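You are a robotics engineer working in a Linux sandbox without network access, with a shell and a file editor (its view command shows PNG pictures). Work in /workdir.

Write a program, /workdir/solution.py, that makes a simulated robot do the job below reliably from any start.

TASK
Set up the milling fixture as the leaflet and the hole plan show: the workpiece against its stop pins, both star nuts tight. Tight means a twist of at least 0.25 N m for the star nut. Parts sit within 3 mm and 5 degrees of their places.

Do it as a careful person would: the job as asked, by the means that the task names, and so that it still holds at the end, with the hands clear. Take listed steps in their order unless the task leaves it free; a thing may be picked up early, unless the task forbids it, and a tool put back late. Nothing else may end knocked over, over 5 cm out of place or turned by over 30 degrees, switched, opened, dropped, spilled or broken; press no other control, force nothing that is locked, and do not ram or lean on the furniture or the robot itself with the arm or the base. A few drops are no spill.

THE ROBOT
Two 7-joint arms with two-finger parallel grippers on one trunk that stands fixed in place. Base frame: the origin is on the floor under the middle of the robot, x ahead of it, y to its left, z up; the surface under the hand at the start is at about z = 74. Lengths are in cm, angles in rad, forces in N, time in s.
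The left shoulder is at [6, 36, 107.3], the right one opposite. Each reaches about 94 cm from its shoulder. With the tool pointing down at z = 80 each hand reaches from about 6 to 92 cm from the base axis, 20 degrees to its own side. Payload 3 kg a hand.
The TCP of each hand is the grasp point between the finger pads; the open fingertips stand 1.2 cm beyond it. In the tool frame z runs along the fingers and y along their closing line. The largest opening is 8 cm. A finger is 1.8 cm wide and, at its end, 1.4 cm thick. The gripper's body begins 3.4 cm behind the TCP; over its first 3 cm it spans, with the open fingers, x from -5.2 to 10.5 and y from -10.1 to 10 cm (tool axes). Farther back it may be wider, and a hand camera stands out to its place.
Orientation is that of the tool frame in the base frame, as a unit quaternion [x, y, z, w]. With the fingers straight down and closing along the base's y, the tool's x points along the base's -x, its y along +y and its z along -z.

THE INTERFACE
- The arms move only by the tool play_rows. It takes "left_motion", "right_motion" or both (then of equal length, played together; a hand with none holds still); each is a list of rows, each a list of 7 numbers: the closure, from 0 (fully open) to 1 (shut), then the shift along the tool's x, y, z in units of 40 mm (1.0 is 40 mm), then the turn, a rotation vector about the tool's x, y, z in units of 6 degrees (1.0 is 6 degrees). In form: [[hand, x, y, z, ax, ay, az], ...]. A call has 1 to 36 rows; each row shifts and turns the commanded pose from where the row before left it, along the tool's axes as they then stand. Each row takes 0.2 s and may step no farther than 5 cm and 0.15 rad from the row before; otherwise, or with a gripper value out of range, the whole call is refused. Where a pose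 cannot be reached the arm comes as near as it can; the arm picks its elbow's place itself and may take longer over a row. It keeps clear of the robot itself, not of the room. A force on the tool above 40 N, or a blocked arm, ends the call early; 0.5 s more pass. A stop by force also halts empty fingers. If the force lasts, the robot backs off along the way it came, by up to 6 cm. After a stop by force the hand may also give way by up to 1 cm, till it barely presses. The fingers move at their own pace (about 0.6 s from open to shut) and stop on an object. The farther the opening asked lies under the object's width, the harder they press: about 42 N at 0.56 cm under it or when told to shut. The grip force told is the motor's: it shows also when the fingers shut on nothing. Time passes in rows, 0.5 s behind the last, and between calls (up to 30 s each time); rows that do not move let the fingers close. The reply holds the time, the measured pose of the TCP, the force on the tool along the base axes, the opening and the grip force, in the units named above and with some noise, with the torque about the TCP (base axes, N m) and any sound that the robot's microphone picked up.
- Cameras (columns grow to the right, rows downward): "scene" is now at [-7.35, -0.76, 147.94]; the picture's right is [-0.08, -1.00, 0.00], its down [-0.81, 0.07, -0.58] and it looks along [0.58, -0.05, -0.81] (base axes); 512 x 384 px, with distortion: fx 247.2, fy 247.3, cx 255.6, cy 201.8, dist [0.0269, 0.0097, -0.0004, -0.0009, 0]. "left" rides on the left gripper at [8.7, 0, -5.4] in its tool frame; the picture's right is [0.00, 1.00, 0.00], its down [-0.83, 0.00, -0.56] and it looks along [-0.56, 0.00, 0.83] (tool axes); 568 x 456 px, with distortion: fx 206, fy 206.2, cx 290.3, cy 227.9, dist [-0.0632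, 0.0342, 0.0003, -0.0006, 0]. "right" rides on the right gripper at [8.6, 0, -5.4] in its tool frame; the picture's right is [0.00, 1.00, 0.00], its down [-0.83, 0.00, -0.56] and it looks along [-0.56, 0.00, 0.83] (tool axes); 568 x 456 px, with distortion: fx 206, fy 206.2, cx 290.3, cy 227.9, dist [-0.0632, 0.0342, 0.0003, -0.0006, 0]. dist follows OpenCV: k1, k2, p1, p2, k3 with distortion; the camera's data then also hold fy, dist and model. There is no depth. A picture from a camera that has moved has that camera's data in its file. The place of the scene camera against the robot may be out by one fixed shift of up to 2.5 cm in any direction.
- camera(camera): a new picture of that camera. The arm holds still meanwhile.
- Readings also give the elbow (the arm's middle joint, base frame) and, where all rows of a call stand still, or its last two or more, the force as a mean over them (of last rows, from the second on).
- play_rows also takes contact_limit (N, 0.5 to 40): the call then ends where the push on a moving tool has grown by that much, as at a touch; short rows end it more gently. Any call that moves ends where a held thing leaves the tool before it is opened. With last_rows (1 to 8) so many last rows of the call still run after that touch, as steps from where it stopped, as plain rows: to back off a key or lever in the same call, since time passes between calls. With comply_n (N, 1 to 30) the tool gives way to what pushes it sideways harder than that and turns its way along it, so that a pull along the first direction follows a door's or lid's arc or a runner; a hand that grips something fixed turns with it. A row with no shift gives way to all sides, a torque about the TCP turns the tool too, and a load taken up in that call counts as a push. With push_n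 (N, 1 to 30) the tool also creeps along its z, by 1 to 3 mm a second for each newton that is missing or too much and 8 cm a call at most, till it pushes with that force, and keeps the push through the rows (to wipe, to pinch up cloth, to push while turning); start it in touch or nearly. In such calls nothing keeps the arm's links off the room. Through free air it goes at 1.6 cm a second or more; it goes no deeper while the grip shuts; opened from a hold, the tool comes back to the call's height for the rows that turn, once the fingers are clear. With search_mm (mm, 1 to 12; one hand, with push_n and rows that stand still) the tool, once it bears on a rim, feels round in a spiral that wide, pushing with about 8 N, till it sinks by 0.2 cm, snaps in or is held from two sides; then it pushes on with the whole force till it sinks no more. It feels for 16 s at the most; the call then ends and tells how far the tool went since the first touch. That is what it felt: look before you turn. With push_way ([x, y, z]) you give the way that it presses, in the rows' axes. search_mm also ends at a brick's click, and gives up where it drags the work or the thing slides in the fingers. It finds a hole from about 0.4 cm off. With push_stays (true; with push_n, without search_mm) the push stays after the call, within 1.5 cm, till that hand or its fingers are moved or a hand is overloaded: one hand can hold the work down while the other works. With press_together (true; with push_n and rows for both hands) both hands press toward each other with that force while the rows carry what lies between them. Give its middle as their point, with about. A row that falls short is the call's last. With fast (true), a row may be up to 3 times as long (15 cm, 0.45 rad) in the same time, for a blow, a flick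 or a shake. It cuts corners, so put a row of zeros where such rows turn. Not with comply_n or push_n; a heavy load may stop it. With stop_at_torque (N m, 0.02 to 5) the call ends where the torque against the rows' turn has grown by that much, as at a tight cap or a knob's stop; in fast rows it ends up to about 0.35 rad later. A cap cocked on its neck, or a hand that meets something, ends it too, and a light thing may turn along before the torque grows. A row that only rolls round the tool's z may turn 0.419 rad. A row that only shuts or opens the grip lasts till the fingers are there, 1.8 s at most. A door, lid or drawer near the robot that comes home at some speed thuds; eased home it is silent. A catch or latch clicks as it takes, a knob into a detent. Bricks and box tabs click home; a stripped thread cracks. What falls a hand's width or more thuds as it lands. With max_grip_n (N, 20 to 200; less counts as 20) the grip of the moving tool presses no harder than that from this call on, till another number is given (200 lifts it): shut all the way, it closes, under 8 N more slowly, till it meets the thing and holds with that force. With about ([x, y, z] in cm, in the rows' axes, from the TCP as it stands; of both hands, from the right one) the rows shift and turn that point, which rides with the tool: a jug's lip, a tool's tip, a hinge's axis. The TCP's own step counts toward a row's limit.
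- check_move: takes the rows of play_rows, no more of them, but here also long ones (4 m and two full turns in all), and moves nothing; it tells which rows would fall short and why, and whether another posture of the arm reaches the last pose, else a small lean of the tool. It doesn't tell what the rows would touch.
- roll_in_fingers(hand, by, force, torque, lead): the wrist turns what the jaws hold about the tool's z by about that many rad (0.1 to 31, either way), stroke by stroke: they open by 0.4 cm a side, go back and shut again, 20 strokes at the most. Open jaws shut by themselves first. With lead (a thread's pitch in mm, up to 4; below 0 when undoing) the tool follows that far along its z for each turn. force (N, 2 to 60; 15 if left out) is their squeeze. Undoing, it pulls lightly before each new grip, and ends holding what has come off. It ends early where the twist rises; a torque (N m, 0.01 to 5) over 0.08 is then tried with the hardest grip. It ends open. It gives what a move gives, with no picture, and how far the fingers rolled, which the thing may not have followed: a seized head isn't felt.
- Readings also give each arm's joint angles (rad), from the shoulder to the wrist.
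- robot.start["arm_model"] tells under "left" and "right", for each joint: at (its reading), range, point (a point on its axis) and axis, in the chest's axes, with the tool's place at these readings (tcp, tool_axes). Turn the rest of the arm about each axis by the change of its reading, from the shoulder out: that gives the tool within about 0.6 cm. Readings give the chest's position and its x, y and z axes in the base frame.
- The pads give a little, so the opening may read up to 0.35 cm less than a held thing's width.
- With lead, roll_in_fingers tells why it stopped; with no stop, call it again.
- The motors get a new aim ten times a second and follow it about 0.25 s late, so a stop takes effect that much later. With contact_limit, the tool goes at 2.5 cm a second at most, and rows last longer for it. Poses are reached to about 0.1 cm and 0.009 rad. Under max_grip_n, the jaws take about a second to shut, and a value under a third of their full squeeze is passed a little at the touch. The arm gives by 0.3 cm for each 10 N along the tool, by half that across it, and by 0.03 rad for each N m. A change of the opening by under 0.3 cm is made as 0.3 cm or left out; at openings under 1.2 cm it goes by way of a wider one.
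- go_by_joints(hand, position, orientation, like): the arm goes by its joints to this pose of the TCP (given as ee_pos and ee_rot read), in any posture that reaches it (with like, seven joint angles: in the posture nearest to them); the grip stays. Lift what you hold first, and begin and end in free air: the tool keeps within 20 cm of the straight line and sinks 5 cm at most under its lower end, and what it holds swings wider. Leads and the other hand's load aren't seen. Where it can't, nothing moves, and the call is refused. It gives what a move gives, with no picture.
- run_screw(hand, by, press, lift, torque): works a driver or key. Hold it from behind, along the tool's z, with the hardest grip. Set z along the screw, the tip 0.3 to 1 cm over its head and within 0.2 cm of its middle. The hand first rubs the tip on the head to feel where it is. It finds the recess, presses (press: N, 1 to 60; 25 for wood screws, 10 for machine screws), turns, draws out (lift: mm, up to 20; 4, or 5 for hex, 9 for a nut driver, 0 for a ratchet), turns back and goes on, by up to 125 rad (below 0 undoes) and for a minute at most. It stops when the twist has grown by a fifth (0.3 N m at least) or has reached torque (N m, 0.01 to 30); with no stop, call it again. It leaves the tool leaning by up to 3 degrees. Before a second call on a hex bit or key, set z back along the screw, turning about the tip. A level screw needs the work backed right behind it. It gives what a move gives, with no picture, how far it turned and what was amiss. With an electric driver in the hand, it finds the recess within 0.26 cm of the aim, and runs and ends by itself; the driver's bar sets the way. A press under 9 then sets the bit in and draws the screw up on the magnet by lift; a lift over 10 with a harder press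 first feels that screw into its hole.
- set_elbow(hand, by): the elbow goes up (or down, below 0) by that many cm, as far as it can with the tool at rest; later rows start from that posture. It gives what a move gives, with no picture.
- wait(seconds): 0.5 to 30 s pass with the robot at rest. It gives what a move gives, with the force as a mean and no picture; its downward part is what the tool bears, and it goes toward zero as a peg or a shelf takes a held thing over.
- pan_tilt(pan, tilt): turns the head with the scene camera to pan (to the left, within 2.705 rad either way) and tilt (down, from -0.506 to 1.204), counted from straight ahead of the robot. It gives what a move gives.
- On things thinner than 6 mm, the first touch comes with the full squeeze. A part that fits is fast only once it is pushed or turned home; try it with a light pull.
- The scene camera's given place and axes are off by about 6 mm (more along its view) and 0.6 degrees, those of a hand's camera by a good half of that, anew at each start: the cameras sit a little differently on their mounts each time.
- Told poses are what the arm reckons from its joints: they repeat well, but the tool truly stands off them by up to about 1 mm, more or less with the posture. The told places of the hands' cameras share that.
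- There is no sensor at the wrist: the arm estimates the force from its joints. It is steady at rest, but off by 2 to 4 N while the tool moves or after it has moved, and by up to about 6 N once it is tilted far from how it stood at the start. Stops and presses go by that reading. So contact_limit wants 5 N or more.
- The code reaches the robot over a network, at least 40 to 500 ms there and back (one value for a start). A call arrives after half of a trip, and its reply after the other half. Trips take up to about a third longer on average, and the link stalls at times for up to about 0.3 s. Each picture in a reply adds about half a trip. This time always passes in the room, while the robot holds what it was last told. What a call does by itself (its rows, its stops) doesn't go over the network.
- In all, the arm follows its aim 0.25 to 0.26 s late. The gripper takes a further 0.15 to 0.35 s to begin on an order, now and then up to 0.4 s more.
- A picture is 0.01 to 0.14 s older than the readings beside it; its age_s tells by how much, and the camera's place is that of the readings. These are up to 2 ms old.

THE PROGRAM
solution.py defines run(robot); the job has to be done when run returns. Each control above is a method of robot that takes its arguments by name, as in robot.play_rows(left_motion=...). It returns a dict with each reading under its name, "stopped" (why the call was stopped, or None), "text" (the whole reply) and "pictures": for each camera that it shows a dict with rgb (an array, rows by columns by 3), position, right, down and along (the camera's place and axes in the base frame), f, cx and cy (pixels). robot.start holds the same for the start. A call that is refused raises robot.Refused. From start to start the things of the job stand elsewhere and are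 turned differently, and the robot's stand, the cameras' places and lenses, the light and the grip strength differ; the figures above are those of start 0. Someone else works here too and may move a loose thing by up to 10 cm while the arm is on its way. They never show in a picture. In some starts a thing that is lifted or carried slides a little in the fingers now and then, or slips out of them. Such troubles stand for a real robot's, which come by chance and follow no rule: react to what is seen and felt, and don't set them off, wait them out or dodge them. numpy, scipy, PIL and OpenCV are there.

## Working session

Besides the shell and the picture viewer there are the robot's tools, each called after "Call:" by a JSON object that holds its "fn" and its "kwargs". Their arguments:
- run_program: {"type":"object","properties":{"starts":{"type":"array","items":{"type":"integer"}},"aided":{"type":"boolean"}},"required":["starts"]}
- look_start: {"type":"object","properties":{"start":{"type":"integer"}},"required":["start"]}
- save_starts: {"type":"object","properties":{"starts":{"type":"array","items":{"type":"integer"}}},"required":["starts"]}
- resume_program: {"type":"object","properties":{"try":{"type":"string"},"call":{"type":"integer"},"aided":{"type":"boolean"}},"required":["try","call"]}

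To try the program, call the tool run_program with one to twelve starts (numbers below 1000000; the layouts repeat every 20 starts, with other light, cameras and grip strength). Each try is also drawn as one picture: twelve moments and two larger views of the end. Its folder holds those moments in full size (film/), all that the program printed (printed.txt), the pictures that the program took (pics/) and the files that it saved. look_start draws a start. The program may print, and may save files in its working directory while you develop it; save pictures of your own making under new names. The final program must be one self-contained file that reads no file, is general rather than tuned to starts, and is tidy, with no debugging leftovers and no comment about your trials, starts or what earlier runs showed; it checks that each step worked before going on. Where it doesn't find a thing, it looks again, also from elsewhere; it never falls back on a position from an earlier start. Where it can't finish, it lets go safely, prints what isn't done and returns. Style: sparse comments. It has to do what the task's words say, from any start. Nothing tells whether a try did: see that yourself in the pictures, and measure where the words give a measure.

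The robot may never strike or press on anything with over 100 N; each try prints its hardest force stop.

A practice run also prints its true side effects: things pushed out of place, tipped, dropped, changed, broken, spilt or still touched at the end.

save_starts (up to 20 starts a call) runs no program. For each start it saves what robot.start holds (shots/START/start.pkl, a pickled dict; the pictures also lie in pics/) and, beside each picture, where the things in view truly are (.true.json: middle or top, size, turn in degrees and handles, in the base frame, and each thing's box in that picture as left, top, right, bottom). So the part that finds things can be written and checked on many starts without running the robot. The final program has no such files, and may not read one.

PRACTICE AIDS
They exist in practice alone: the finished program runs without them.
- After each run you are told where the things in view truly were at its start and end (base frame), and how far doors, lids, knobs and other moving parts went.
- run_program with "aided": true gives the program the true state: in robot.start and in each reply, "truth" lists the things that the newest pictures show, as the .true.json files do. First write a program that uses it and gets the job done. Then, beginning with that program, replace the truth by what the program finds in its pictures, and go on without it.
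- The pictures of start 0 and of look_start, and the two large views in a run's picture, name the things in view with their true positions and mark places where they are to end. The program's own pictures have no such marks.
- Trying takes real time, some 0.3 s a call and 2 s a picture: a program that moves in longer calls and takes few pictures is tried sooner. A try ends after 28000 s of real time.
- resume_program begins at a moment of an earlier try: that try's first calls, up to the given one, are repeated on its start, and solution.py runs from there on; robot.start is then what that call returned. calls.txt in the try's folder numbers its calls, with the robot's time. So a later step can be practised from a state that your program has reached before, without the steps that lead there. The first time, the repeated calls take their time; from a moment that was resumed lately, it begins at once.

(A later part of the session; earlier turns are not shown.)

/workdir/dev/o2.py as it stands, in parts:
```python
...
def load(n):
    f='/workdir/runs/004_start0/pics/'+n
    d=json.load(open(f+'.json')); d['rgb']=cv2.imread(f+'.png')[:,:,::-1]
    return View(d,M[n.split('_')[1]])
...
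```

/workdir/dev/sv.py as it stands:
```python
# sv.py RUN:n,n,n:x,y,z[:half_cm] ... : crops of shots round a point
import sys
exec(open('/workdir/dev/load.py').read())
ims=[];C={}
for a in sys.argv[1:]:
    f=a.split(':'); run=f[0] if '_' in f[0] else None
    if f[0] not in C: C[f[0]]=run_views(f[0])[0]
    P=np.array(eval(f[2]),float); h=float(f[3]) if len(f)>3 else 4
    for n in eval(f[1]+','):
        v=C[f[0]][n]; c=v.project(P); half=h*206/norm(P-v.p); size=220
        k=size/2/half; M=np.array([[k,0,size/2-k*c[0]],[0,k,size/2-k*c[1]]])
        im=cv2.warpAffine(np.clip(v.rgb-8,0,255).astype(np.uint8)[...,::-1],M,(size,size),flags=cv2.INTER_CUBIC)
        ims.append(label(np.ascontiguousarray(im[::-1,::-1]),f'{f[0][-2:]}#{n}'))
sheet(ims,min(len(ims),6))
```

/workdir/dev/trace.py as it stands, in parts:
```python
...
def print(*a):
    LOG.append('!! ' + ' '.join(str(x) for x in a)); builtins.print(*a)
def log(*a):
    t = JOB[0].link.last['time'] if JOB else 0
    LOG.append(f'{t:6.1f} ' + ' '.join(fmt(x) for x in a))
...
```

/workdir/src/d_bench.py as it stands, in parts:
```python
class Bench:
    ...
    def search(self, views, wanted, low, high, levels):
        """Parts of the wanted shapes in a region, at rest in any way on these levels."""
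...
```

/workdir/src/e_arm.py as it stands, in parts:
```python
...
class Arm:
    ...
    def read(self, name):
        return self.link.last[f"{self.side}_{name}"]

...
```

```bash
cd /workdir && ls runs/018_start78; grep -n '!!' runs/018_start78/log.txt | head -40; W=210 ./lv 018_start78 'install (strap clamp' 60
```

```text
calls.txt
film
film.png
log.txt
pics
printed.txt
shots.pkl
solution.py
26:!! the rest pad is not where it was; trying again
88:!! DROP rest pad [60.49 -11.03 83.71]
89:!! the rest pad slipped out; trying again
113:!! DROP rest pad [58.82 -6.82 80.01]
114:!! the rest pad slipped out; trying again
244:!! PLATE PULLED [-0.42 -0.72 6.15]
266:!! DROP strap clamp [63.01 -15.79 83.57]
267:!! the strap clamp slipped out; trying again
302:!! the strap clamp is not seen in its place; trying again
 757.5 > install (strap clamp C2 3.00)
 757.5 > pick right <strap clamp [64.87 -29.88 73.99] t0 h104 s0.70 e0.78r> grip([0.00 0.00 1.45] c0.00 u0) <strap clamp [64.87 -29.88 73.99] t0 h104> 2.02
 760.7 track (#105) <strap clamp [64.86 -29.88 73.98] t0 h103 s0.75 e0.79r>
 767.7 track (#105 #106) <strap clamp [64.84 -29.88 73.99] t0 h104 s0.54 e0.73r>
 770.7 shut_on R(y103 l0) 2.79 <strap clamp [-0.03 -0.00 1.46] t180 h180> <strap clamp [-0.02 0.02 1.45] t180 h180 s0.00 e0.63>
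 770.7 > lower right <strap clamp [60.54 3.94 79.22] t0 h90> 3.00 True
!! DROP strap clamp [63.01 -15.79 83.57]
!! the strap clamp slipped out
 777.2 > hunt [63.02 -15.81 85.02] strap clamp
 796.3 update (#108 #109 #110 #111) (strap clamp) 
 796.3 > survey strap clamp
 883.1 update (#112 #113 #114 #115 #116 #117 #118 #119 #120 #121 #122 #123 #124 #125 #126 #127 #128 #129 #130 #131) (strap clamp) 
 883.1 > pick right <strap clamp [63.72 -19.47 76.19] t0 h100 s0.70 e0.78r> grip([0.23 0.00 1.55] c0.15 u0) <strap clamp [63.72 -19.47 76.19] t0 h100> 0.83
 923.2 track (#132) <strap clamp [63.70 -19.47 76.19] t0 h100 s0.67 e0.72r>
 930.0 track (#132 #133) <strap clamp [63.67 -19.45 76.19] t0 h100 s0.64 e0.74r>
 934.1 shut_on R(y100 l8) 2.79 <strap clamp [0.23 0.00 1.57] t172 h-180> <strap clamp [0.20 0.04 1.59] t172 h-180 s0.00 e0.71>
 934.1 > lower right <strap clamp [60.54 3.94 79.22] t0 h90> 3.00 True
 948.1 right {contact_limit:7.00} (60.59 3.65 81.96) (0.40 0.90 -0.60) w 2.79 TOUCH r11
 952.3 right {push_n:8.00 search_mm:3.50 push_way:(0.15 -0.00 0.99)} (60.87 2.24 80.69) (4.30 -5.30 -1.10) w 2.79 stopped in row 2 (right hand): the force on the tool passed the right tool went since the first 
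 952.3 lower <strap clamp [60.81 2.23 79.08] t1 h90> R(y90 l7) q (0.40 0.72 0.20 1.78 -0.04 0.60 -0.98)
 957.6 at_goal False <strap clamp [60.55 3.95 79.22] t0 h91 s0.07 e0.20> [0.00 0.01 -0.00]
!! the strap clamp is not seen in its place
 959.6 > hunt [60.65 2.76 86.77] strap clamp
 995.8 follow_plate [60.61 -9.52 76.22] -1.61
 995.8 update (#138 #139 #140 #141) (strap clamp) 
 995.8 at_goal True <strap clamp [60.89 -0.45 79.09] t1 h90 s0.70 e0.72> [-0.05 0.07 -0.13]
 995.8 > install (strap clamp C8 3.00)
 995.8 > drag <strap clamp [73.45 -20.44 73.99] t0 h93 s0.67 e0.75r>
1021.6 right {contact_limit:7.00} (74.07 -20.22 76.46) (1.90 0.40 0.30) w 0.00 TOUCH r23
1027.3 right {contact_limit:12.00} (74.06 -26.04 76.50) (2.10 0.20 1.50) w 0.08 stopped in row 17 (right hand): the force on the tool passed
1028.5 > hunt [73.92 -25.95 80.31] strap clamp
1046.2 update (#146 #147 #148 #149) (strap clamp) 
1046.2 > drag <strap clamp [73.75 -24.36 73.99] t0 h93 s0.73 e0.79r>
1066.1 right {contact_limit:7.00} (73.87 -24.40 76.45) (1.40 0.10 1.60) w 0.00 TOUCH r23
1068.9 right {contact_limit:12.00} (73.87 -24.48 76.46) (0.90 -0.40 4.90) w 0.00 TOUCH r3
1070.2 > hunt [73.79 -24.43 80.16] strap clamp
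1087.8 update (#150 #151 #152 #153) (strap clamp) 
1087.8 > drag <strap clamp [73.83 -24.32 74.00] t0 h93 s0.74 e0.79r>
1107.7 right {contact_limit:7.00} (73.94 -24.32 76.47) (-0.70 -0.20 2.50) w 0.00 TOUCH r23
1112.7 right {contact_limit:12.00} (73.12 -28.36 76.44) (0.90 -1.00 2.40) w 0.00 TOUCH r14
1113.9 > hunt [73.02 -28.27 80.39] strap clamp
1131.4 update (#154 #155 #156 #157) (strap clamp) 
1131.4 > pick right <strap clamp [73.50 -26.95 73.99] t0 h93 s0.74 e0.78r> grip([-0.63 0.00 1.58] c0.38 u0) <strap clamp [73.50 -26.95 73.99] t0 h93> 0.16
1147.1 track (#158) <strap clamp [73.51 -26.99 73.99] t0 h93 s0.80 e0.82r>
1153.9 track (#158 #159) <strap clamp [73.53 -27.00 73.98] t0 h92 s0.78 e0.79r>
1156.4 shut_on R(y-88 l22) 2.79 <strap clamp [-0.60 0.00 1.58] t158 h-0> <strap clamp [-0.61 0.09 1.63] t158 h0 s0.00 e0.62>
1156.4 > lower right <strap clamp [60.27 -18.51 79.22] t0 h-92> 3.00 True
1178.2 right {contact_limit:7.00} (60.33 -18.15 81.02) (1.30 -0.40 0.20) w 2.77 TOUCH r16
1178.2 lower <strap clamp [60.27 -18.39 79.21] t0 h-92> R(y88 l23) q (0.28 0.57 0.12 1.97 -0.58 0.88 -0.71)
1183.0 at_goal True <strap clamp [60.31 -18.51 79.21] t0 h-92 s0.65 e0.67> [0.04 0.00 -0.01]
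1183.0 > install (washer C2 4.20)
1183.0 > pick right <washer [66.27 -40.69 74.02] t0 h1 s0.66 e0.67r> grip([0.00 0.00 1.37] c0.00 u0) <washer [66.27 -40.69 74.02] t0 h90> 1.97
1187.0 track (#164) <washer [66.25 -40.72 74.02] t0 h1 s0.65 e0.68r>
1193.8 track (#164 #165) <washer [66.25 -40.69 74.03] t0 h0 s0.61 e0.63r>
1196.8 shut_on R(y90 l0) 2.45 <washer [-0.05 0.00 1.39] t180 h-180> <washer [-0.08 -0.00 1.37] t180 h180 s0.00 e0.69>
1196.8 > lower right <washer [60.95 -0.53 80.42] t0 h90> 1.80 True
1214.8 right {contact_limit:7.00} (61.00 -0.57 81.86) (0.40 0.00 1.60) w 2.45 TOUCH r12
1214.8 lower <washer [60.95 -0.49 80.45] t0 h90> R(y90 l0) q (0.30 0.69 0.29 1.79 -0.28 0.70 -0.83)
1219.5 at_goal True <washer [61.01 -0.49 80.43] t0 h87 s0.55 e0.57> [0.06 0.04 0.00]
1219.5 > install (washer C8 4.20)
```

```bash
cd /workdir && python3 - <<'E'
import pickle,numpy as np
d=pickle.load(open('runs/018_start78/shots.pkl','rb'))
last=None
for i,s in enumerate(d['shots']):
    t=s['truth']
    if not t: continue
    if i==0: print(t[0] if isinstance(t,list) else list(t.items())[0])
    for q in t:
        n=q.get('name','')
        if 'plate' in n or 'workpiece' in n:
            key=n
            v=(tuple(np.round(q.get('middle',q.get('top')),1)),round(q.get('turn',0)))
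            if last is None: last={}
            if last.get(key)!=v: print(i,round(s['time']),key,v); last[key]=v
E
```

```text
{'name': 'rest pad', 'centre': [50.2, 38.7, 75.3], 'size': [1.8, 1.8, 2.7], 'yaw': -134.0, 'tilt': 0, 'foot_top_z': [74.0, 76.7]}Traceback (most recent call last):
  File "<stdin>", line 12, in <module>
    return _wrapfunc(a, 'round', decimals=decimals, out=out)
    return _wrapit(obj, method, *args, **kwds)
    result = getattr(arr, method)(*args, **kwds)
TypeError: unsupported operand type(s) for *: 'NoneType' and 'float'
```

```bash
cd /workdir && cat > dev/truth.py <<'E'
import pickle,sys,numpy as np
d=pickle.load(open(f'runs/{sys.argv[1]}/shots.pkl','rb'))
pat=sys.argv[2].split(',')
last={}
for i,s in enumerate(d['shots']):
    t=s['truth']
    if not t: continue
    for n in pat:
        v=sorted((tuple(q['centre']),q.get('yaw'),q.get('tilt')) for q in t if n in q['name'] and 'centre' in q)
        new=[x for x in v if x not in last.get(n,[])]
        if new: print(i,round(s['time']),n,new); last[n]=last.get(n,[])+new
E
python3 dev/truth.py 018_start78 plate,workpiece; grep 'drift #' runs/018_start78/log.txt | awk '$1>600 && $1<1000'; W=250 ./why 018_start78 'PLATE PULLED' 8 12; grep -n -i 'search' runs/018_start78/log.txt | cut -c1-700 | tail -2
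```

```text
0 8 workpiece [((53.9, -35.4, 75.7), -92.0, 0)]
89 628 workpiece [((54.0, -35.4, 75.7), -92.0, 0)]
90 634 workpiece [((59.4, -5.3, 85.1), -90.0, 0)]
91 639 workpiece [((59.4, -5.3, 79.6), -90.0, 0)]
92 666 workpiece [((59.8, -4.9, 79.1), -90.0, 0)]
98 707 workpiece [((59.7, -4.9, 79.1), -90.0, 0)]
99 726 workpiece [((59.5, -5.1, 79.1), -91.0, 0)]
137 958 workpiece [((58.6, -10.1, 79.1), -86.0, 0)]
187 1649 workpiece [((58.6, -10.1, 79.1), -85.0, 0)]
 603.9   drift #86 [0.04 0.05 -0.01]
 634.5   drift #90 [-0.01 -0.01 0.00]
 639.3   drift #91 [-0.02 -0.02 -0.01]
 665.5   drift #92 [0.00 -0.01 -0.01]
 687.2   drift #96 [-0.02 -0.00 -0.00]
 692.7   drift #97 [-0.01 -0.02 0.01]
 707.3   drift #98 [0.00 -0.02 -0.01]
 742.1   drift #102 [-0.34 -0.23 0.00]
 746.9   drift #103 [-0.36 -0.23 0.01]
 757.5   drift #104 [-0.27 -0.22 0.02]
 939.5   drift #135 [-0.02 -0.32 0.02]
 942.6   drift #136 [0.02 -0.34 0.00]
 957.6   drift #137 [0.00 0.00 0.00]
 682.2 shut_on R(y90 l0) 2.14 <heel post [-0.03 0.00 4.68] t180 h-180 s0.00 e0.00> <heel post [-0.06 0.03 4.67] t180 h-180 s0.00 e0.69>
 682.2 > lower right <heel post [60.54 6.94 74.72] t0 h90 s0.00 e0.00> 1.50 True
 687.2 slide #96 [0.01 0.00 0.06] -0.69 0.78
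 692.7 slide #97 [0.05 -0.04 0.07] -0.03 0.59
 701.9 right {contact_limit:7.00} (60.59 6.89 79.49) (0.30 0.30 1.10) w 2.13 stopped in row 11 (right hand): the force on the tool change
 701.9 lower <heel post [60.56 6.95 74.79] t0 h90 s0.00 e0.00> R(y90 l0) q (0.33 0.87 0.40 1.57 -0.43 0.79 -0.66)
 707.3 at_goal True <heel post [60.57 6.94 74.72] t0 h-88 s0.33 e0.60> [0.03 0.00 0.00]
 718.1 right {} (60.22 -14.83 81.40) (-0.30 -1.20 -0.20) w 0.95 stopped in row 8 (right hand): the force on the tool passed 
!! PLATE PULLED [-0.42 -0.72 6.15]
 721.2 > install (heel post C9 -1.50)
 721.2 > pick right <heel post [45.41 5.55 74.02] t0 h0 s0.59 e0.74r> grip([0.00 0.00 4.70] c0.10 u0) <heel post [45.41 5.55 74.02] t0 h90 s0.00 e0.00> 3.00
 726.2 track (#99) <heel post [45.48 5.49 74.02] t0 h0 s0.60 e0.68r>
 733.9 track (#99 #100) <heel post [45.44 5.51 74.03] t0 h3 s0.60 e0.66r>
 736.4 shut_on R(y90 l0) 2.13 <heel post [-0.04 -0.00 4.73] t180 h-180 s0.00 e0.00> <heel post [-0.09 0.02 4.70] t180 h-180 s0.00 e0.64>
 736.4 > lower right <heel post [60.54 -17.06 74.72] t0 h90 s0.00 e0.00> 1.50 True
 742.1 slide #102 [-0.00 0.00 0.00] -0.22 0.75
 746.9 slide #103 [-0.00 -0.02 -0.01] -0.11 0.76
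 752.3 right {contact_limit:7.00} (60.19 -17.38 79.48) (0.20 0.80 0.40) w 2.13 stopped in row 11 (right hand): the force on the tool change
 752.3 lower <heel post [60.14 -17.30 74.74] t0 h90 s0.00 e0.00> R(y90 l0) q (-0.05 0.58 0.36 2.10 -0.39 0.52 -0.98)
 757.5 at_goal True <heel post [60.44 -17.06 74.72] t0 h-93 s0.71 e0.76> [-0.11 0.00 -0.00]
 757.5 > install (strap clamp C2 3.00)
445:1686.6      play_rows right {push_n:8.00 search_mm:3.50 push_way:(0.00 -0.00 1.00)} (54.35 -18.21 79.76) (1.30 0.00 2.80) w 2.63 stopped in row 2 (right hand): it sank and bears again, or i the right tool went since the first touch:[0.0, 0.16, -1.5]
461:1743.7      play_rows left {push_n:8.00 search_mm:3.50 push_way:(0.20 0.00 0.98)} (67.13 2.29 77.67) (1.40 -0.10 0.10) w 1.92 stopped in row 2 (left hand): it sank and bears again, or is the left tool went since the first touch:[0.07, -0.02, -0.3]
```

```bash
cd /workdir && grep -n '952.3' runs/018_start78/log.txt | cut -c1-900; grep -n -B3 -A3 'search_mm' runs/018_start78/calls.txt | head -40 | cut -c1-400; python3 dev/sv.py 018_start78:135,136,137,138:60.5,3.9,80:9
```

```text
298: 952.3      play_rows right {push_n:8.00 search_mm:3.50 push_way:(0.15 -0.00 0.99)} (60.87 2.24 80.69) (4.30 -5.30 -1.10) w 2.79 stopped in row 2 (right hand): the force on the tool passed  the right tool went since the first touch:[0.31, -1.39, -0.1]
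299: 952.3   lower <strap clamp [60.81 2.23 79.08] t1 h90 s0.00 e0.00> R(y90 l7) q (0.40 0.72 0.20 1.78 -0.04 0.60 -0.98)
```

View /workdir/v/a.png

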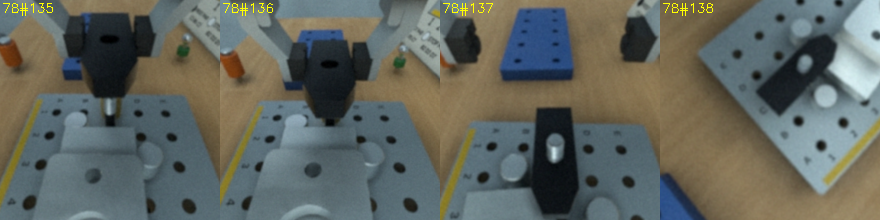

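```bash
cd /workdir && python3 - <<'E'
import glob,re
for f in sorted(glob.glob('runs/01[5-8]*/log.txt')):
    L=open(f).read().split('\n')
    for i,l in enumerate(L):
        if 'search_mm' in l:
            j=i
            while '> lower' not in L[j]: j-=1
            m=re.search(r'<(\D+) \[(\S+) (\S+) (\S+)\]',L[j]); name=m.group(1); gz=float(m.group(4))
            k=i-1
            while 'play_rows' not in L[k]: k-=1
            a=[float(x) for x in re.search(r'\} \((\S+) (\S+) (\S+)\)',L[k]).groups()]
            b=[float(x) for x in re.search(r'\} \((\S+) (\S+) (\S+)\)',l).groups()]
            fo=re.search(r'\} \([^)]*\) \(([^)]*)\)',L[k]).group(1)
            nxt=L[i+1][:60]
            m2=re.search(r'lower <\D+ \[(\S+) (\S+) (\S+)\]',L[i+1])
            endgap=float(m2.group(3))-gz if m2 else None
            print(f.split('/')[1],name,'went %.2f %.2f %.2f'%(b[0]-a[0],b[1]-a[1],b[2]-a[2]),'endgap',None if endgap is None else round(endgap,2),'F',fo,'|',l.split('hand): ')[-1][:42],'|',l.split('first touch:')[-1][:22], 'dt %.1f'%(float(l.split()[0])-float(L[k].split()[0])))
E
```

```text
015_start21 rest pad went 0.17 -0.02 -1.49 endgap 0.17 F 1.50 -0.40 0.60 | it sank and bears again, or i the right to | [0.16, -0.02, -1.49] dt 4.8
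015_start21 stop pin went 0.24 -0.04 -1.57 endgap -0.04 F -1.80 -0.80 2.20 | it sank and bears again, or i the right to | [0.23, -0.03, -1.58] dt 11.7
015_start21 heel post went -0.03 -0.01 -0.94 endgap 0.31 F -2.30 -0.50 -2.00 | it sank and bears again, or is the left to | [-0.03, 0.02, -0.96] dt 2.7
015_start21 strap clamp went 0.04 -0.03 -0.88 endgap -0.02 F 0.50 -0.20 -2.70 | it sank and bears again, or i the right to | [0.05, -0.03, -0.01] dt 7.9
015_start21 washer went 0.09 0.20 -1.80 endgap -0.02 F -0.20 -0.30 -2.50 | it sank and bears again, or i the right to | [0.07, 0.12, -0.02] dt 6.7
015_start21 tool setter went 0.04 0.07 -1.39 endgap -0.01 F -0.10 -1.10 -0.40 | 1100.2      play_rows right {push_n:8.00 s | [0.02, 0.06, -0.08] dt 19.7
015_start21 datum ball went -0.05 -0.02 -1.27 endgap 0.12 F -0.10 -3.90 -1.40 | it sank and bears again, or i the right to | [-0.07, -0.03, 0.01] dt 5.4
015_start24 rest pad went -0.04 -0.01 -1.34 endgap 0.02 F 0.40 0.50 0.40 | it sank and bears again, or is the left to | [-0.04, -0.04, -1.32] dt 3.2
015_start24 heel post went -0.15 0.10 -1.36 endgap 0.06 F 1.20 0.70 -0.60 |  543.0      play_rows left {push_n:8.00 se | [-0.15, 0.12, -0.09] dt 18.9
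015_start24 strap clamp went -0.16 -0.04 -2.89 endgap -0.01 F -0.80 0.10 -2.60 | it sank and bears again, or i the right to | [-0.15, -0.02, 0.03] dt 7.9
015_start29 stop pin went -0.17 0.04 -1.41 endgap 0.1 F 0.40 -1.30 1.10 | it sank and bears again, or is the left to | [-0.17, 0.04, -1.4] dt 4.9
015_start29 strap clamp went 0.07 -0.20 -2.97 endgap 0.03 F 0.90 0.20 -1.10 | it sank and bears again, or i the right to | [0.07, -0.2, -2.96] dt 6.0
015_start29 strap clamp went -0.02 -0.02 -2.61 endgap -0.02 F -0.40 0.40 -4.40 | it sank and bears again, or i the right to | [-0.01, 0.02, -0.85] dt 5.6
015_start34 rest pad went -0.26 -0.41 -0.43 endgap 0.31 F 0.00 0.80 1.40 |  219.6      play_rows right {push_n:8.00 s | [-0.28, -0.45, -0.43] dt 17.3
015_start36 rest pad went -0.14 -0.07 -1.39 endgap 0.04 F -0.20 0.50 -1.10 | it sank and bears again, or is the left to | [-0.16, -0.02, -1.38] dt 5.7
015_start36 strap clamp went -0.14 -0.20 -2.96 endgap 0.08 F -0.80 -0.40 0.90 | it sank and bears again, or i the right to | [-0.08, -0.2, -2.96] dt 6.0
015_start36 strap clamp went -0.15 0.25 -2.95 endgap -0.08 F -1.40 -0.60 -0.10 | it sank and bears again, or i the right to | [-0.14, 0.26, -2.96] dt 6.1
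015_start36 washer went -0.13 -0.11 -1.76 endgap 0.02 F -0.80 0.40 1.00 | it sank and bears again, or i the right to | [-0.15, -0.11, -1.76] dt 4.7
015_start36 washer went -0.18 0.02 -1.79 endgap -0.04 F -1.30 0.00 1.10 | it sank and bears again, or i the right to | [-0.18, 0.01, -1.78] dt 5.3
015_start39 stop pin went -0.26 0.12 -1.31 endgap 0.05 F -3.50 1.10 1.50 |  197.7      play_rows right {push_n:8.00 s | [-0.24, 0.13, -0.03] dt 18.8
015_start39 heel post went 0.06 0.25 -0.42 endgap 0.03 F -1.00 0.80 -0.80 | it sank and bears again, or i the right to | [0.01, 0.2, -0.22] dt 6.2
015_start39 washer went 0.04 0.13 -1.78 endgap -0.01 F -0.90 0.80 1.20 | it sank and bears again, or i the right to | [0.07, 0.11, 0.0] dt 5.9
015_start39 datum ball went -0.06 0.01 -1.28 endgap 0.0 F -2.00 4.60 -0.60 | it sank and bears again, or i the right to | [-0.07, 0.01, -0.01] dt 7.5
016_start42 heel post went -0.12 -0.15 -1.35 endgap -0.04 F 1.60 0.10 -0.90 | it sank and bears again, or is the left to | [-0.16, -0.16, -0.02] dt 8.8
016_start42 strap clamp went -0.07 -0.14 -2.88 endgap 0.03 F -1.90 0.80 -2.40 | it sank and bears again, or i the right to | [-0.05, -0.12, -0.84] dt 6.6
016_start42 washer went -0.05 -0.03 -1.72 endgap -0.02 F -1.20 -0.30 2.00 | it sank and bears again, or i the right to | [-0.06, -0.04, -1.69] dt 3.2
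016_start43 washer went 0.03 -0.14 -1.77 endgap 0.0 F 0.60 1.20 1.20 | it sank and bears again, or i the right to | [0.03, -0.17, -1.75] dt 4.7
016_start45 strap clamp went 0.14 0.09 -2.95 endgap -0.09 F 2.50 0.50 -0.60 | it sank and bears again, or i the right to | [0.14, 0.05, -2.94] dt 5.5
016_start46 stop pin went 0.26 -0.08 -1.55 endgap -0.05 F 1.80 1.00 -0.80 | it sank and bears again, or i the right to | [0.21, -0.07, -1.53] dt 9.8
016_start46 strap clamp went 0.06 0.07 -0.85 endgap -0.03 F -0.20 1.60 -1.60 | it sank and bears again, or i the right to | [0.05, 0.07, -0.86] dt 3.7
016_start50 rest pad went -0.01 0.11 -1.34 endgap -0.04 F 0.40 0.30 1.10 | it sank and bears again, or i the right to | [-0.02, 0.08, -0.04] dt 5.9
016_start50 stop pin went -0.21 0.18 -1.49 endgap 0.0 F 0.10 -0.70 -0.40 | it sank and bears again, or i the right to | [-0.23, 0.13, -1.49] dt 5.6
016_start50 strap clamp went -0.08 0.08 -2.91 endgap 0.03 F 0.80 -1.00 1.40 | it sank and bears again, or i the right to | [-0.08, 0.07, -2.93] dt 4.6
016_start50 strap clamp went -0.25 0.15 -2.98 endgap -0.06 F -0.70 -0.30 0.60 | it sank and bears again, or i the right to | [-0.26, 0.15, -2.96] dt 6.7
016_start50 washer went -0.08 0.04 -1.76 endgap 0.02 F -0.10 -0.30 1.40 | it sank and bears again, or i the right to | [-0.04, -0.04, -1.68] dt 3.1
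016_start50 tool setter went -0.23 0.19 -1.51 endgap -0.02 F -0.70 0.90 1.60 | it sank and bears again, or i the right to | [-0.26, 0.19, -1.51] dt 5.8
016_start51 strap clamp went 0.12 -0.18 -2.93 endgap 0.11 F 0.00 0.50 -1.90 | it sank and bears again, or i the right to | [0.09, -0.19, -2.95] dt 5.6
016_start51 washer went 0.11 0.20 -1.79 endgap 0.01 F -0.80 0.30 -0.30 | it sank and bears again, or i the right to | [0.07, 0.13, -0.03] dt 6.6
016_start52 tool setter went -0.13 0.18 -1.57 endgap -0.03 F 0.00 -0.90 0.80 | it sank and bears again, or is the left to | [-0.08, 0.13, -1.57] dt 5.3
016_start53 strap clamp went -0.04 -0.14 -0.84 endgap -0.05 F 2.10 -0.10 1.30 | it sank and bears again, or is the left to | [-0.04, -0.13, -0.86] dt 4.3
016_start54 rest pad went -0.03 -0.05 -1.27 endgap -0.01 F -1.60 0.00 0.70 | it sank and bears again, or i the right to | [-0.06, -0.04, -1.28] dt 3.1
016_start54 rest pad went -0.18 0.10 -1.26 endgap 0.07 F -0.80 0.50 -1.90 | it sank and bears again, or is the left to | [-0.16, 0.1, 0.02] dt 5.6
016_start54 rest pad went -0.08 0.04 -1.33 endgap 0.02 F -0.40 1.80 1.20 | it sank and bears again, or i the right to | [-0.07, -0.03, 0.01] dt 6.8
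016_start54 stop pin went -0.09 0.02 -1.31 endgap 0.05 F -1.90 0.30 0.30 | it sank and bears again, or i the right to | [-0.11, 0.03, -1.29] dt 3.1
016_start54 strap clamp went -0.13 0.08 -2.12 endgap None F -0.50 0.70 0.70 | it sank and bears again, or i the right to | [-0.12, 0.05, -2.1] dt 4.2
016_start54 strap clamp went -0.01 0.11 -2.15 endgap -0.13 F 0.30 0.70 -1.10 | it sank and bears again, or i the right to | [-0.02, 0.07, -0.04] dt 14.9
016_start54 washer went -0.15 -0.10 -1.69 endgap 0.03 F -0.40 0.50 0.10 | it sank and bears again, or i the right to | [-0.14, -0.05, 0.0] dt 6.8
016_start54 datum ball went -0.33 0.11 -1.48 endgap 0.02 F -0.10 2.50 1.70 | it sank and bears again, or i the right to | [-0.3, 0.13, -1.49] dt 5.1
016_start57 stop pin went -0.13 0.02 -1.22 endgap -0.04 F 0.30 -0.20 -0.50 | it sank and bears again, or i the right to | [-0.08, 0.01, -0.03] dt 11.4
016_start57 datum ball went -0.07 0.05 -1.29 endgap 0.02 F -1.20 -0.10 -1.30 | it sank and bears again, or is the left to | [-0.08, 0.04, 0.01] dt 5.4
017_start60 rest pad went 0.06 -0.35 -1.02 endgap None F 0.70 -2.50 0.60 | it sank and bears again, or is the left to | [0.04, -0.31, -1.02] dt 5.5
017_start60 rest pad went -0.31 0.28 -0.83 endgap None F 0.30 -1.50 -0.80 | it sank and bears again, or is the left to | [-0.35, 0.29, -0.81] dt 9.2
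017_start60 rest pad went -0.17 0.06 -0.90 endgap None F 0.10 0.00 0.70 | it sank and bears again, or is the left to | [-0.18, 0.05, -0.91] dt 4.6
017_start60 heel post went -0.10 -0.20 -1.58 endgap -0.1 F -0.30 -1.10 0.20 | it sank and bears again, or is the left to | [-0.13, -0.22, -1.58] dt 11.9
017_start60 datum ball went 0.07 0.21 -1.50 endgap -0.16 F 1.70 0.20 1.30 | it sank and bears again, or i the right to | [0.04, 0.23, -1.51] dt 6.0
017_start61 rest pad went 0.03 0.37 -1.29 endgap 0.27 F -0.70 0.60 1.10 | it sank and bears again, or i the right to | [0.07, 0.27, -1.25] dt 16.6
017_start61 stop pin went -0.08 0.13 -1.52 endgap 0.02 F -0.20 1.20 2.00 | it sank and bears again, or i the right to | [-0.03, 0.1, -1.51] dt 4.1
017_start62 rest pad went -0.14 0.04 -1.32 endgap 0.27 F 0.60 -1.60 2.40 | it sank and bears again, or is the left to | [-0.11, 0.02, -0.02] dt 7.4
017_start62 rest pad went 0.00 0.00 -1.33 endgap 0.0 F -1.00 -0.90 2.10 | it sank and bears again, or is the left to | [-0.05, 0.03, -1.3] dt 3.1
017_start62 rest pad went -0.77 0.24 -0.09 endgap None F -1.00 -0.30 2.80 |  435.8      play_rows right {push_n:8.00 s | [-0.82, 0.21, -0.09] dt 8.8
017_start62 rest pad went -0.12 0.27 -0.94 endgap 0.36 F 1.40 -0.80 0.10 | it sank and bears again, or i the right to | [-0.13, 0.26, -0.93] dt 5.1
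017_start62 stop pin went -0.12 0.09 -1.30 endgap 0.08 F 1.80 1.10 2.40 |  582.2      play_rows left {push_n:8.00 se | [-0.11, 0.07, -0.02] dt 18.5
017_start62 stop pin went -0.26 0.12 -1.33 endgap -0.08 F 1.20 1.80 2.10 |  770.1      play_rows left {push_n:8.00 se | [-0.2, 0.08, -0.1] dt 18.6
017_start62 strap clamp went -0.09 0.11 -0.87 endgap -0.03 F -0.20 -1.40 1.20 | it sank and bears again, or i the right to | [-0.09, 0.12, -0.85] dt 3.4
017_start62 strap clamp went -0.03 -0.10 -0.88 endgap 0.04 F -0.60 -1.50 0.20 | it sank and bears again, or i the right to | [-0.03, -0.13, -0.86] dt 4.7
017_start62 washer went -0.04 0.00 -1.72 endgap -0.03 F -0.60 -1.20 -0.20 | it sank and bears again, or i the right to | [-0.01, -0.04, -1.69] dt 3.1
017_start63 heel post went -0.06 0.04 -1.33 endgap 0.05 F 0.30 0.30 -0.10 | it sank and bears again, or is the left to | [-0.03, 0.0, -1.3] dt 3.5
017_start63 strap clamp went -0.02 -0.14 -0.85 endgap 0.0 F -1.20 -1.20 -0.30 | it sank and bears again, or i the right to | [-0.01, -0.11, -0.85] dt 4.8
017_start63 washer went 0.04 0.25 -1.78 endgap 0.0 F 0.00 -1.30 -0.20 | it sank and bears again, or i the right to | [0.04, 0.15, 0.0] dt 6.4
017_start64 rest pad went -0.06 0.09 -1.32 endgap 0.05 F -0.90 2.30 -0.20 | it sank and bears again, or is the left to | [-0.07, 0.09, -1.32] dt 3.0
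017_start64 stop pin went -0.37 0.24 -1.50 endgap -0.2 F -0.60 0.00 -1.10 | it sank and bears again, or i the right to | [-0.36, 0.2, -1.49] dt 7.7
017_start64 strap clamp went -0.10 -0.06 -1.10 endgap -0.02 F -1.50 -0.60 -2.80 |  852.0      play_rows right {push_n:8.00 s | [-0.1, -0.05, 0.0] dt 17.7
017_start64 tool setter went -0.10 0.25 -1.46 endgap 0.06 F 1.20 1.10 0.30 | it sank and bears again, or i the right to | [-0.08, 0.23, -1.46] dt 5.8
017_start66 rest pad went 0.02 0.54 -0.83 endgap None F -0.20 1.20 -1.40 | it sank and bears again, or i the right to | [0.02, 0.54, -0.83] dt 13.7
017_start66 rest pad went 0.11 -0.25 0.01 endgap None F -1.00 1.70 1.40 |  335.9      play_rows right {push_n:8.00 s | [0.07, -0.27, 0.03] dt 17.5
017_start66 rest pad went 0.15 0.54 -0.84 endgap None F 0.00 -0.40 1.00 | it sank and bears again, or i the right to | [0.11, 0.49, -0.82] dt 10.3
017_start66 rest pad went 0.02 -0.08 -1.34 endgap 0.06 F 0.30 0.30 1.40 | it sank and bears again, or i the right to | [0.02, -0.07, -1.25] dt 3.1
017_start66 stop pin went -0.09 -0.12 -1.49 endgap -0.02 F -0.70 -0.30 -0.70 | it sank and bears again, or i the right to | [-0.07, -0.11, -1.5] dt 4.7
017_start67 rest pad went 0.16 0.06 -1.50 endgap -0.01 F 0.90 -0.60 -1.10 | it sank and bears again, or i the right to | [0.11, 0.02, -1.5] dt 4.4
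017_start67 rest pad went 0.21 0.00 -1.53 endgap -0.02 F -0.70 -0.30 -0.80 | it sank and bears again, or i the right to | [0.17, -0.04, -1.51] dt 4.9
017_start67 stop pin went -0.21 0.00 -1.56 endgap -0.13 F 0.50 1.90 0.30 | it sank and bears again, or is the left to | [-0.23, 0.07, -1.55] dt 5.6
017_start67 heel post went 0.12 -0.20 -1.51 endgap 0.12 F -0.10 -1.50 1.00 | it sank and bears again, or i the right to | [0.13, -0.21, -1.48] dt 5.3
017_start67 strap clamp went 0.00 0.10 -0.87 endgap -0.03 F 0.30 0.20 -2.30 | it sank and bears again, or i the right to | [0.01, 0.11, -0.85] dt 4.0
017_start67 datum ball went -0.05 0.04 -1.33 endgap 0.0 F -0.70 -0.70 1.70 | it sank and bears again, or is the left to | [-0.07, 0.04, -1.32] dt 2.9
017_start68 stop pin went -0.05 0.08 -1.33 endgap -0.01 F 0.00 2.00 1.50 | it sank and bears again, or is the left to | [-0.07, 0.08, -1.31] dt 3.0
017_start69 rest pad went 0.03 -0.07 -1.23 endgap 0.06 F 0.60 -2.60 0.10 | it sank and bears again, or is the left to | [0.03, -0.07, 0.01] dt 6.9
017_start69 heel post went -0.12 -0.20 -1.29 endgap 0.2 F 0.30 -0.10 0.00 | it sank and bears again, or i the right to | [-0.08, -0.21, -1.3] dt 5.0
017_start69 washer went -0.10 -0.11 -1.66 endgap -0.01 F -2.60 -1.60 0.20 | it sank and bears again, or i the right to | [-0.12, -0.08, 0.0] dt 7.1
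017_start69 tool setter went -0.05 -0.05 -1.37 endgap -0.02 F -2.70 -2.90 -0.70 | it sank and bears again, or i the right to | [-0.06, 0.02, -1.24] dt 3.1
017_start69 datum ball went 0.04 0.19 -1.34 endgap 0.0 F -3.00 -1.10 0.30 | it sank and bears again, or i the right to | [-0.07, 0.14, -1.34] dt 5.1
017_start70 rest pad went 0.05 0.01 -1.17 endgap -0.1 F 1.70 3.10 1.50 | the force on the tool passed  the right to | [0.01, -0.01, -1.12] dt 2.7
017_start70 strap clamp went 0.16 0.04 -2.41 endgap 0.0 F 1.20 1.10 -1.40 | it sank and bears again, or i the right to | [0.15, -0.01, -0.85] dt 6.4
017_start71 rest pad went -0.07 0.23 -0.35 endgap None F -1.50 -0.90 1.90 |  604.6      play_rows right {push_n:8.00 s | [-0.06, 0.24, -0.34] dt 17.2
017_start71 rest pad went -0.11 0.26 -0.09 endgap None F -0.70 -1.20 2.80 |  627.7      play_rows right {push_n:8.00 s | [-0.09, 0.25, -0.09] dt 17.2
017_start71 rest pad went -0.08 0.28 0.00 endgap None F -2.60 1.10 0.80 |  650.2      play_rows right {push_n:8.00 s | [-0.08, 0.24, -0.02] dt 17.2
018_start72 rest pad went -0.16 -0.03 -0.40 endgap None F -0.40 -0.10 1.00 |  200.8      play_rows left {push_n:8.00 se | [-0.14, 0.0, -0.4] dt 17.2
018_start72 rest pad went 0.07 -0.49 -0.94 endgap 0.39 F -1.00 0.80 1.70 | it sank and bears again, or is the left to | [0.03, -0.41, -0.92] dt 6.4
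018_start72 strap clamp went -0.10 -0.03 -0.88 endgap 0.05 F 0.60 -1.50 1.80 | it sank and bears again, or i the right to | [-0.1, -0.01, -0.85] dt 3.6
018_start72 washer went -0.14 0.09 -1.80 endgap -0.03 F -1.00 0.20 1.40 | it sank and bears again, or i the right to | [-0.15, -0.05, 0.0] dt 7.5
018_start72 tool setter went -0.21 -0.01 -1.53 endgap -0.03 F -2.30 -0.50 0.70 | it sank and bears again, or is the left to | [-0.16, 0.01, -1.53] dt 5.0
018_start73 rest pad went -0.55 -1.48 -0.19 endgap None F -0.10 0.20 0.30 | the force on the tool passed i the left to | [-0.57, -1.42, -0.17] dt 6.0
018_start73 rest pad went 0.05 -0.12 -0.21 endgap None F -0.30 -0.60 1.00 |  374.8      play_rows left {push_n:8.00 se | [0.06, -0.12, -0.23] dt 17.6
018_start73 rest pad went -0.15 -0.21 -2.37 endgap -1.04 F -1.10 0.30 0.60 | it sank and bears again, or is the left to | [-0.17, -0.2, -2.37] dt 6.2
018_start73 stop pin went 0.34 -0.18 -1.58 endgap -0.09 F 1.00 -1.00 -1.30 | it sank and bears again, or i the right to | [0.28, -0.15, -1.57] dt 12.2
018_start75 rest pad went -0.16 -0.05 -1.56 endgap 0.03 F -0.70 0.00 -0.10 | it sank and bears again, or is the left to | [-0.18, -0.08, -1.53] dt 4.6
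018_start75 rest pad went -0.23 0.27 -0.69 endgap None F -0.30 0.50 1.00 | it sank and bears again, or is the left to | [-0.22, 0.28, -0.68] dt 6.3
018_start75 rest pad went -0.10 -0.12 -1.58 endgap -0.1 F -0.40 -0.40 0.20 | it sank and bears again, or is the left to | [-0.09, -0.1, -1.57] dt 8.8
018_start75 rest pad went -0.19 0.11 -1.53 endgap 0.01 F -1.10 -1.10 0.00 | it sank and bears again, or i the right to | [-0.22, 0.09, -1.5] dt 5.9
018_start75 stop pin went -0.21 0.02 -1.45 endgap 0.18 F 0.50 1.10 -0.10 | it sank and bears again, or is the left to | [-0.21, 0.02, -1.45] dt 4.6
018_start75 stop pin went -0.33 0.04 -1.54 endgap -0.16 F -0.80 1.70 -0.40 | it sank and bears again, or is the left to | [-0.34, 0.08, -1.52] dt 5.5
018_start75 stop pin went -0.25 0.00 -1.52 endgap -0.1 F 0.50 -1.00 -0.60 | it sank and bears again, or i the right to | [-0.32, -0.06, -1.51] dt 5.1
018_start75 heel post went -0.25 -0.16 -1.49 endgap 0.07 F 0.90 -1.70 -0.90 | it sank and bears again, or i the right to | [-0.23, -0.12, -1.5] dt 5.1
018_start75 strap clamp went -0.22 0.04 -2.94 endgap -0.02 F 0.60 -2.10 -0.90 | it sank and bears again, or i the right to | [-0.24, 0.05, -2.95] dt 5.5
018_start75 strap clamp went -0.08 -0.08 -2.90 endgap 0.05 F 0.20 -1.10 -2.00 | it sank and bears again, or i the right to | [-0.05, -0.08, -2.86] dt 3.9
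018_start75 washer went -0.24 -0.03 -1.78 endgap 0.02 F -0.20 -1.20 -0.40 | it sank and bears again, or i the right to | [-0.26, -0.06, -1.77] dt 4.8
018_start75 tool setter went -0.23 -0.08 -1.53 endgap -0.09 F -0.60 0.10 0.00 | it sank and bears again, or is the left to | [-0.21, -0.07, -1.53] dt 4.9
018_start76 rest pad went -0.10 0.09 -1.36 endgap 0.04 F 0.00 1.60 0.50 | it sank and bears again, or i the right to | [-0.1, 0.11, -1.35] dt 3.9
018_start76 heel post went -0.04 0.20 -1.26 endgap 0.12 F 1.00 -0.10 0.90 | it sank and bears again, or is the left to | [-0.08, 0.23, -1.29] dt 6.0
018_start76 strap clamp went -0.04 0.08 -0.86 endgap 0.02 F -1.40 -1.20 1.90 | it sank and bears again, or i the right to | [-0.01, 0.08, -0.85] dt 3.4
018_start76 strap clamp went -0.21 0.19 -2.96 endgap -0.02 F 0.50 -1.80 1.70 | it sank and bears again, or i the right to | [-0.21, 0.19, -2.96] dt 7.1
018_start76 washer went -0.16 -0.12 -1.71 endgap 0.03 F -1.20 -0.90 2.90 | it sank and bears again, or i the right to | [-0.13, -0.07, 0.01] dt 7.0
018_start78 rest pad went -0.06 0.08 -1.23 endgap -0.02 F -0.50 -0.50 -0.50 | it sank and bears again, or is the left to | [-0.08, 0.09, 0.02] dt 6.5
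018_start78 strap clamp went 0.28 -1.41 -1.27 endgap -0.14 F 0.40 0.90 -0.60 | the force on the tool passed  the right to | [0.31, -1.39, -0.1] dt 4.2
018_start78 tool setter went 0.02 0.13 -1.51 endgap 0.01 F 1.50 0.50 0.30 | it sank and bears again, or i the right to | [0.0, 0.16, -1.5] dt 4.2
018_start78 datum ball went -0.01 0.03 -1.58 endgap -0.12 F 0.20 -1.40 -1.50 | it sank and bears again, or is the left to | [0.07, -0.02, -0.3] dt 8.1
018_start79 strap clamp went -0.13 0.04 -1.19 endgap -0.05 F -2.10 1.30 -2.90 | it sank and bears again, or i the right to | [-0.09, 0.05, -0.84] dt 3.8
018_start79 strap clamp went 0.01 0.13 -0.86 endgap 0.01 F 0.20 2.40 -3.30 | it sank and bears again, or i the right to | [0.01, 0.11, -0.85] dt 3.6
018_start79 datum ball went -0.17 0.12 -1.35 endgap 0.0 F -0.20 -2.70 -3.70 | it sank and bears again, or is the left to | [-0.13, 0.07, 0.01] dt 6.3
018_start81 rest pad went -0.06 0.12 -1.39 endgap -0.01 F -0.10 1.50 0.60 | it sank and bears again, or is the left to | [-0.03, 0.11, -1.31] dt 3.1
018_start81 rest pad went -0.09 0.09 -1.22 endgap 0.13 F -1.20 0.40 -0.60 | it sank and bears again, or is the left to | [-0.09, 0.1, 0.01] dt 6.1
018_start81 rest pad went -0.13 -0.14 -1.49 endgap 0.14 F 1.50 -0.30 0.00 | it sank and bears again, or i the right to | [-0.08, -0.01, -1.31] dt 3.0
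018_start81 stop pin went 0.03 0.19 -1.49 endgap 0.02 F 0.90 0.00 -0.30 | it sank and bears again, or i the right to | [0.04, 0.18, -1.49] dt 4.0
018_start81 strap clamp went -0.15 -0.14 -2.95 endgap -0.01 F -0.20 0.60 -3.00 | it sank and bears again, or i the right to | [-0.1, -0.12, 0.0] dt 8.0
018_start81 tool setter went -0.22 0.19 -1.50 endgap -0.06 F 1.60 -1.60 0.60 | it sank and bears again, or i the right to | [-0.21, 0.17, -1.5] dt 5.2
018_start85 stop pin went 0.10 0.07 -1.50 endgap 0.11 F 0.00 -1.40 0.70 | it sank and bears again, or i the right to | [0.09, 0.04, -1.46] dt 2.9
018_start91 rest pad went -0.18 0.17 -0.11 endgap None F -1.30 1.00 -0.40 |  273.6      play_rows right {push_n:8.00 s | [-0.21, 0.17, -0.1] dt 17.1
018_start91 rest pad went -0.08 -0.11 -0.26 endgap None F -1.00 1.10 0.20 |  298.5      play_rows right {push_n:8.00 s | [-0.1, -0.12, -0.23] dt 17.1
018_start91 rest pad went 0.10 -0.10 -1.17 endgap 0.11 F -1.50 -0.70 -1.90 |  324.0      play_rows right {push_n:8.00 s | [0.08, -0.07, -1.16] dt 17.4
018_start91 rest pad went -0.30 -0.07 -0.84 endgap 0.69 F -0.20 0.70 1.10 | it sank and bears again, or is the left to | [-0.32, -0.02, -0.83] dt 7.3
```

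```bash
cd /workdir && cat dev/ed.py && cat dev/load.py | head -70 && python3 - <<'E'
import glob,re,numpy as np
v=[]
for f in sorted(glob.glob('runs/01[56]*/log.txt')):
    for l in open(f):
        m=re.search(r'drift #\d+ \[(\S+) (\S+) (\S+)\]',l)
        if m: v.append((np.hypot(float(m.group(1)),float(m.group(2))),float(m.group(3)),f))
a=np.array([x[0] for x in v]); print(len(a),np.percentile(a,[50,90,99,100])); print(sorted(v)[-6:])
E
```

```text
def sub(path, old, new, count=1):
    s=open(path).read(); assert old in s, (path, old); open(path,'w').write(s.replace(old,new,count))
def between(path, a, b, new):
    s=open(path).read(); i=s.index(a); j=s.index(b,i) if b else len(s); open(path,'w').write(s[:i]+new+s[j:])
A,B,C,S,D,E,F,G=['/workdir/src/'+n+'.py' for n in 'a_geom b_view c_parts c_search d_bench e_arm f_plan g_job'.split()]
import pickle,sys,os,glob,time
src=''.join(open(f).read() for f in sorted(glob.glob('/workdir/src/*.py')))
exec(compile(src,'src','exec'))
np.set_printoptions(precision=2,suppress=True,linewidth=200)
def mk(d,mount,wood=None):
    v=View(d['pic'],mount); h=d['hand']; r=d['read']
    v.tool=(np.array(r[h+'_ee_pos'],float),Rotation.from_quat(r[h+'_ee_rot']).as_matrix()); v.width=r[h+'_width']
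    v.mask_hand(*v.tool,v.width)
    if wood is not None: v.wood=wood
    v.tag=d['tag']; v.hand=h; v.truth=d.get('truth')
    return v
def survey(path):
    D=pickle.load(open(path,'rb')); out=[]; cache=path+'.cal'
    C=pickle.load(open(cache,'rb')) if os.path.exists(cache) else {}
    for h in ('right','left'):
        ds=[d for d in D if d['hand']==h and d['tag'] in('cal','survey')]
        if h not in C:
            V=[mk(d,np.zeros(6)) for d in ds]
            m,c,y=calibrate(V[:8],76.2); C[h]=(m,c,y,wood_tone(V,74))
        m,c,y,w=C[h]
        out+=[mk(d,m,w) for d in ds]
    pickle.dump(C,open(cache,'wb'))
    T={}
    for d in D:
        for t in d.get('truth') or []: T[tuple(t['centre'])]=t
    return out,C,list(T.values())
KIND={'rest pad':PAD,'stop pin':STOP,'heel post':HEEL,'tool setter':SETTER,'datum ball':BALL,'thick washer':WASHER,'star nut':NUT,'strap clamp':CLAMP,'aluminium workpiece':WORK}
def true_part(t):
    sh=KIND[t['name']]; R=rz(math.radians(t['yaw'])); c=np.array(t['centre'],float)
    p=np.array([c[0],c[1],t['foot_top_z'][0]])
    if sh is CLAMP: p=p+R@[-0.3,0,0]
    return Part(sh,p,R)
def crop(v,parts,half=None,size=200):
    c=v.project(parts[0].centre); half=half or (parts[0].shape.radius+1.6)*206/norm(parts[0].centre-v.p)
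    k=size/2/half; M=np.array([[k,0,size/2-k*c[0]],[0,k,size/2-k*c[1]]])
    im=cv2.warpAffine((v.rgb-8).astype(np.uint8)[...,::-1],M,(size,size),flags=cv2.INTER_CUBIC)
    for q in parts:
        for uv in q.edges(v)[1]: cv2.circle(im,tuple(((uv*k+M[:,2])*16).astype(int)),14,(255,0,255),-1,cv2.LINE_AA,4)
    return np.ascontiguousarray(im[::-1,::-1])
def sheet(ims,n=8,name='a'):
    ims=list(ims)
    while len(ims)%n: ims.append(ims[0]*0)
    cv2.imwrite(f'/workdir/v/{name}.png',np.vstack([np.hstack(ims[j:j+n]) for j in range(0,len(ims),n)]))
def label(im,t): cv2.putText(im,t,(2,12),0,0.42,(0,255,255)); return im
import json
from PIL import Image
def run_views(run,raw=False):
    S=pickle.load(open(f'/workdir/runs/{run}/shots.pkl','rb')); V=[]
    fs=[f for f in sorted(glob.glob(f'/workdir/runs/{run}/pics/*.json'),key=lambda f:int(os.path.basename(f).split('_')[0])) if not os.path.basename(f).startswith('000') and 'scene' not in f]
    J=[(f,json.load(open(f))) for f in fs]; k=0
    class L(list):
        def __getitem__(s,i):
            if isinstance(i,slice): return [s[j] for j in range(*i.indices(len(s)))]
            x=list.__getitem__(s,i)
            if isinstance(x,tuple): x=make(*x); s[i]=x
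            return x
    def make(n,s,f,j):
        last=[q for q in S['shots'] if q['side']==s['side']][-1]
        if not np.any(s['mount']): s=dict(s,mount=last['mount'],wood=last['wood'],bias=last['bias'],p=s['p']+last['bias'])
        pic=dict(j); pic['rgb']=np.array(Image.open(f[:-5]+'.png').convert('RGB')); pic['position']=np.array(j['position'])+s['bias']
        v=View(pic,s['mount']); v.wood=s['wood']; v.mask_hand(s['p'],s['R'],s['width']); v.n=n; v.side=s['side']; v.tool=(s['p'],s['R']); v.width=s['width']; v.file=f; v.shot=s
        return v
    out=L()
    for n,s in enumerate(S['shots']):
        while norm(np.array(J[k][1]['position'])+s['bias']-s['told'])>0.03 or s['side'] not in J[k][0]: k+=1
        out.append((n,s,*J[k])); k+=1
    return out,S
def pic(v,marks=(),k=1.0):
    im=np.ascontiguousarray((v.rgb-8).astype(np.uint8)[...,::-1])
    for uv in marks: cv2.circle(im,tuple(int(round(x)) for x in uv),2,(255,0,255),-1)
898 [0.03162278 0.06324555 0.09908451 0.15033296]
[(np.float64(0.10816653826391967), -0.03, 'runs/016_start57/log.txt'), (np.float64(0.10816653826391967), 0.02, 'runs/015_start30/log.txt'), (np.float64(0.10816653826391967), 0.03, 'runs/015_start21/log.txt'), (np.float64(0.11045361017187261), 0.0, 'runs/015_start36/log.txt'), (np.float64(0.13892443989449804), -0.04, 'runs/016_start57/log.txt'), (np.float64(0.15033296378372907), -0.04, 'runs/015_start36/log.txt')]
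```

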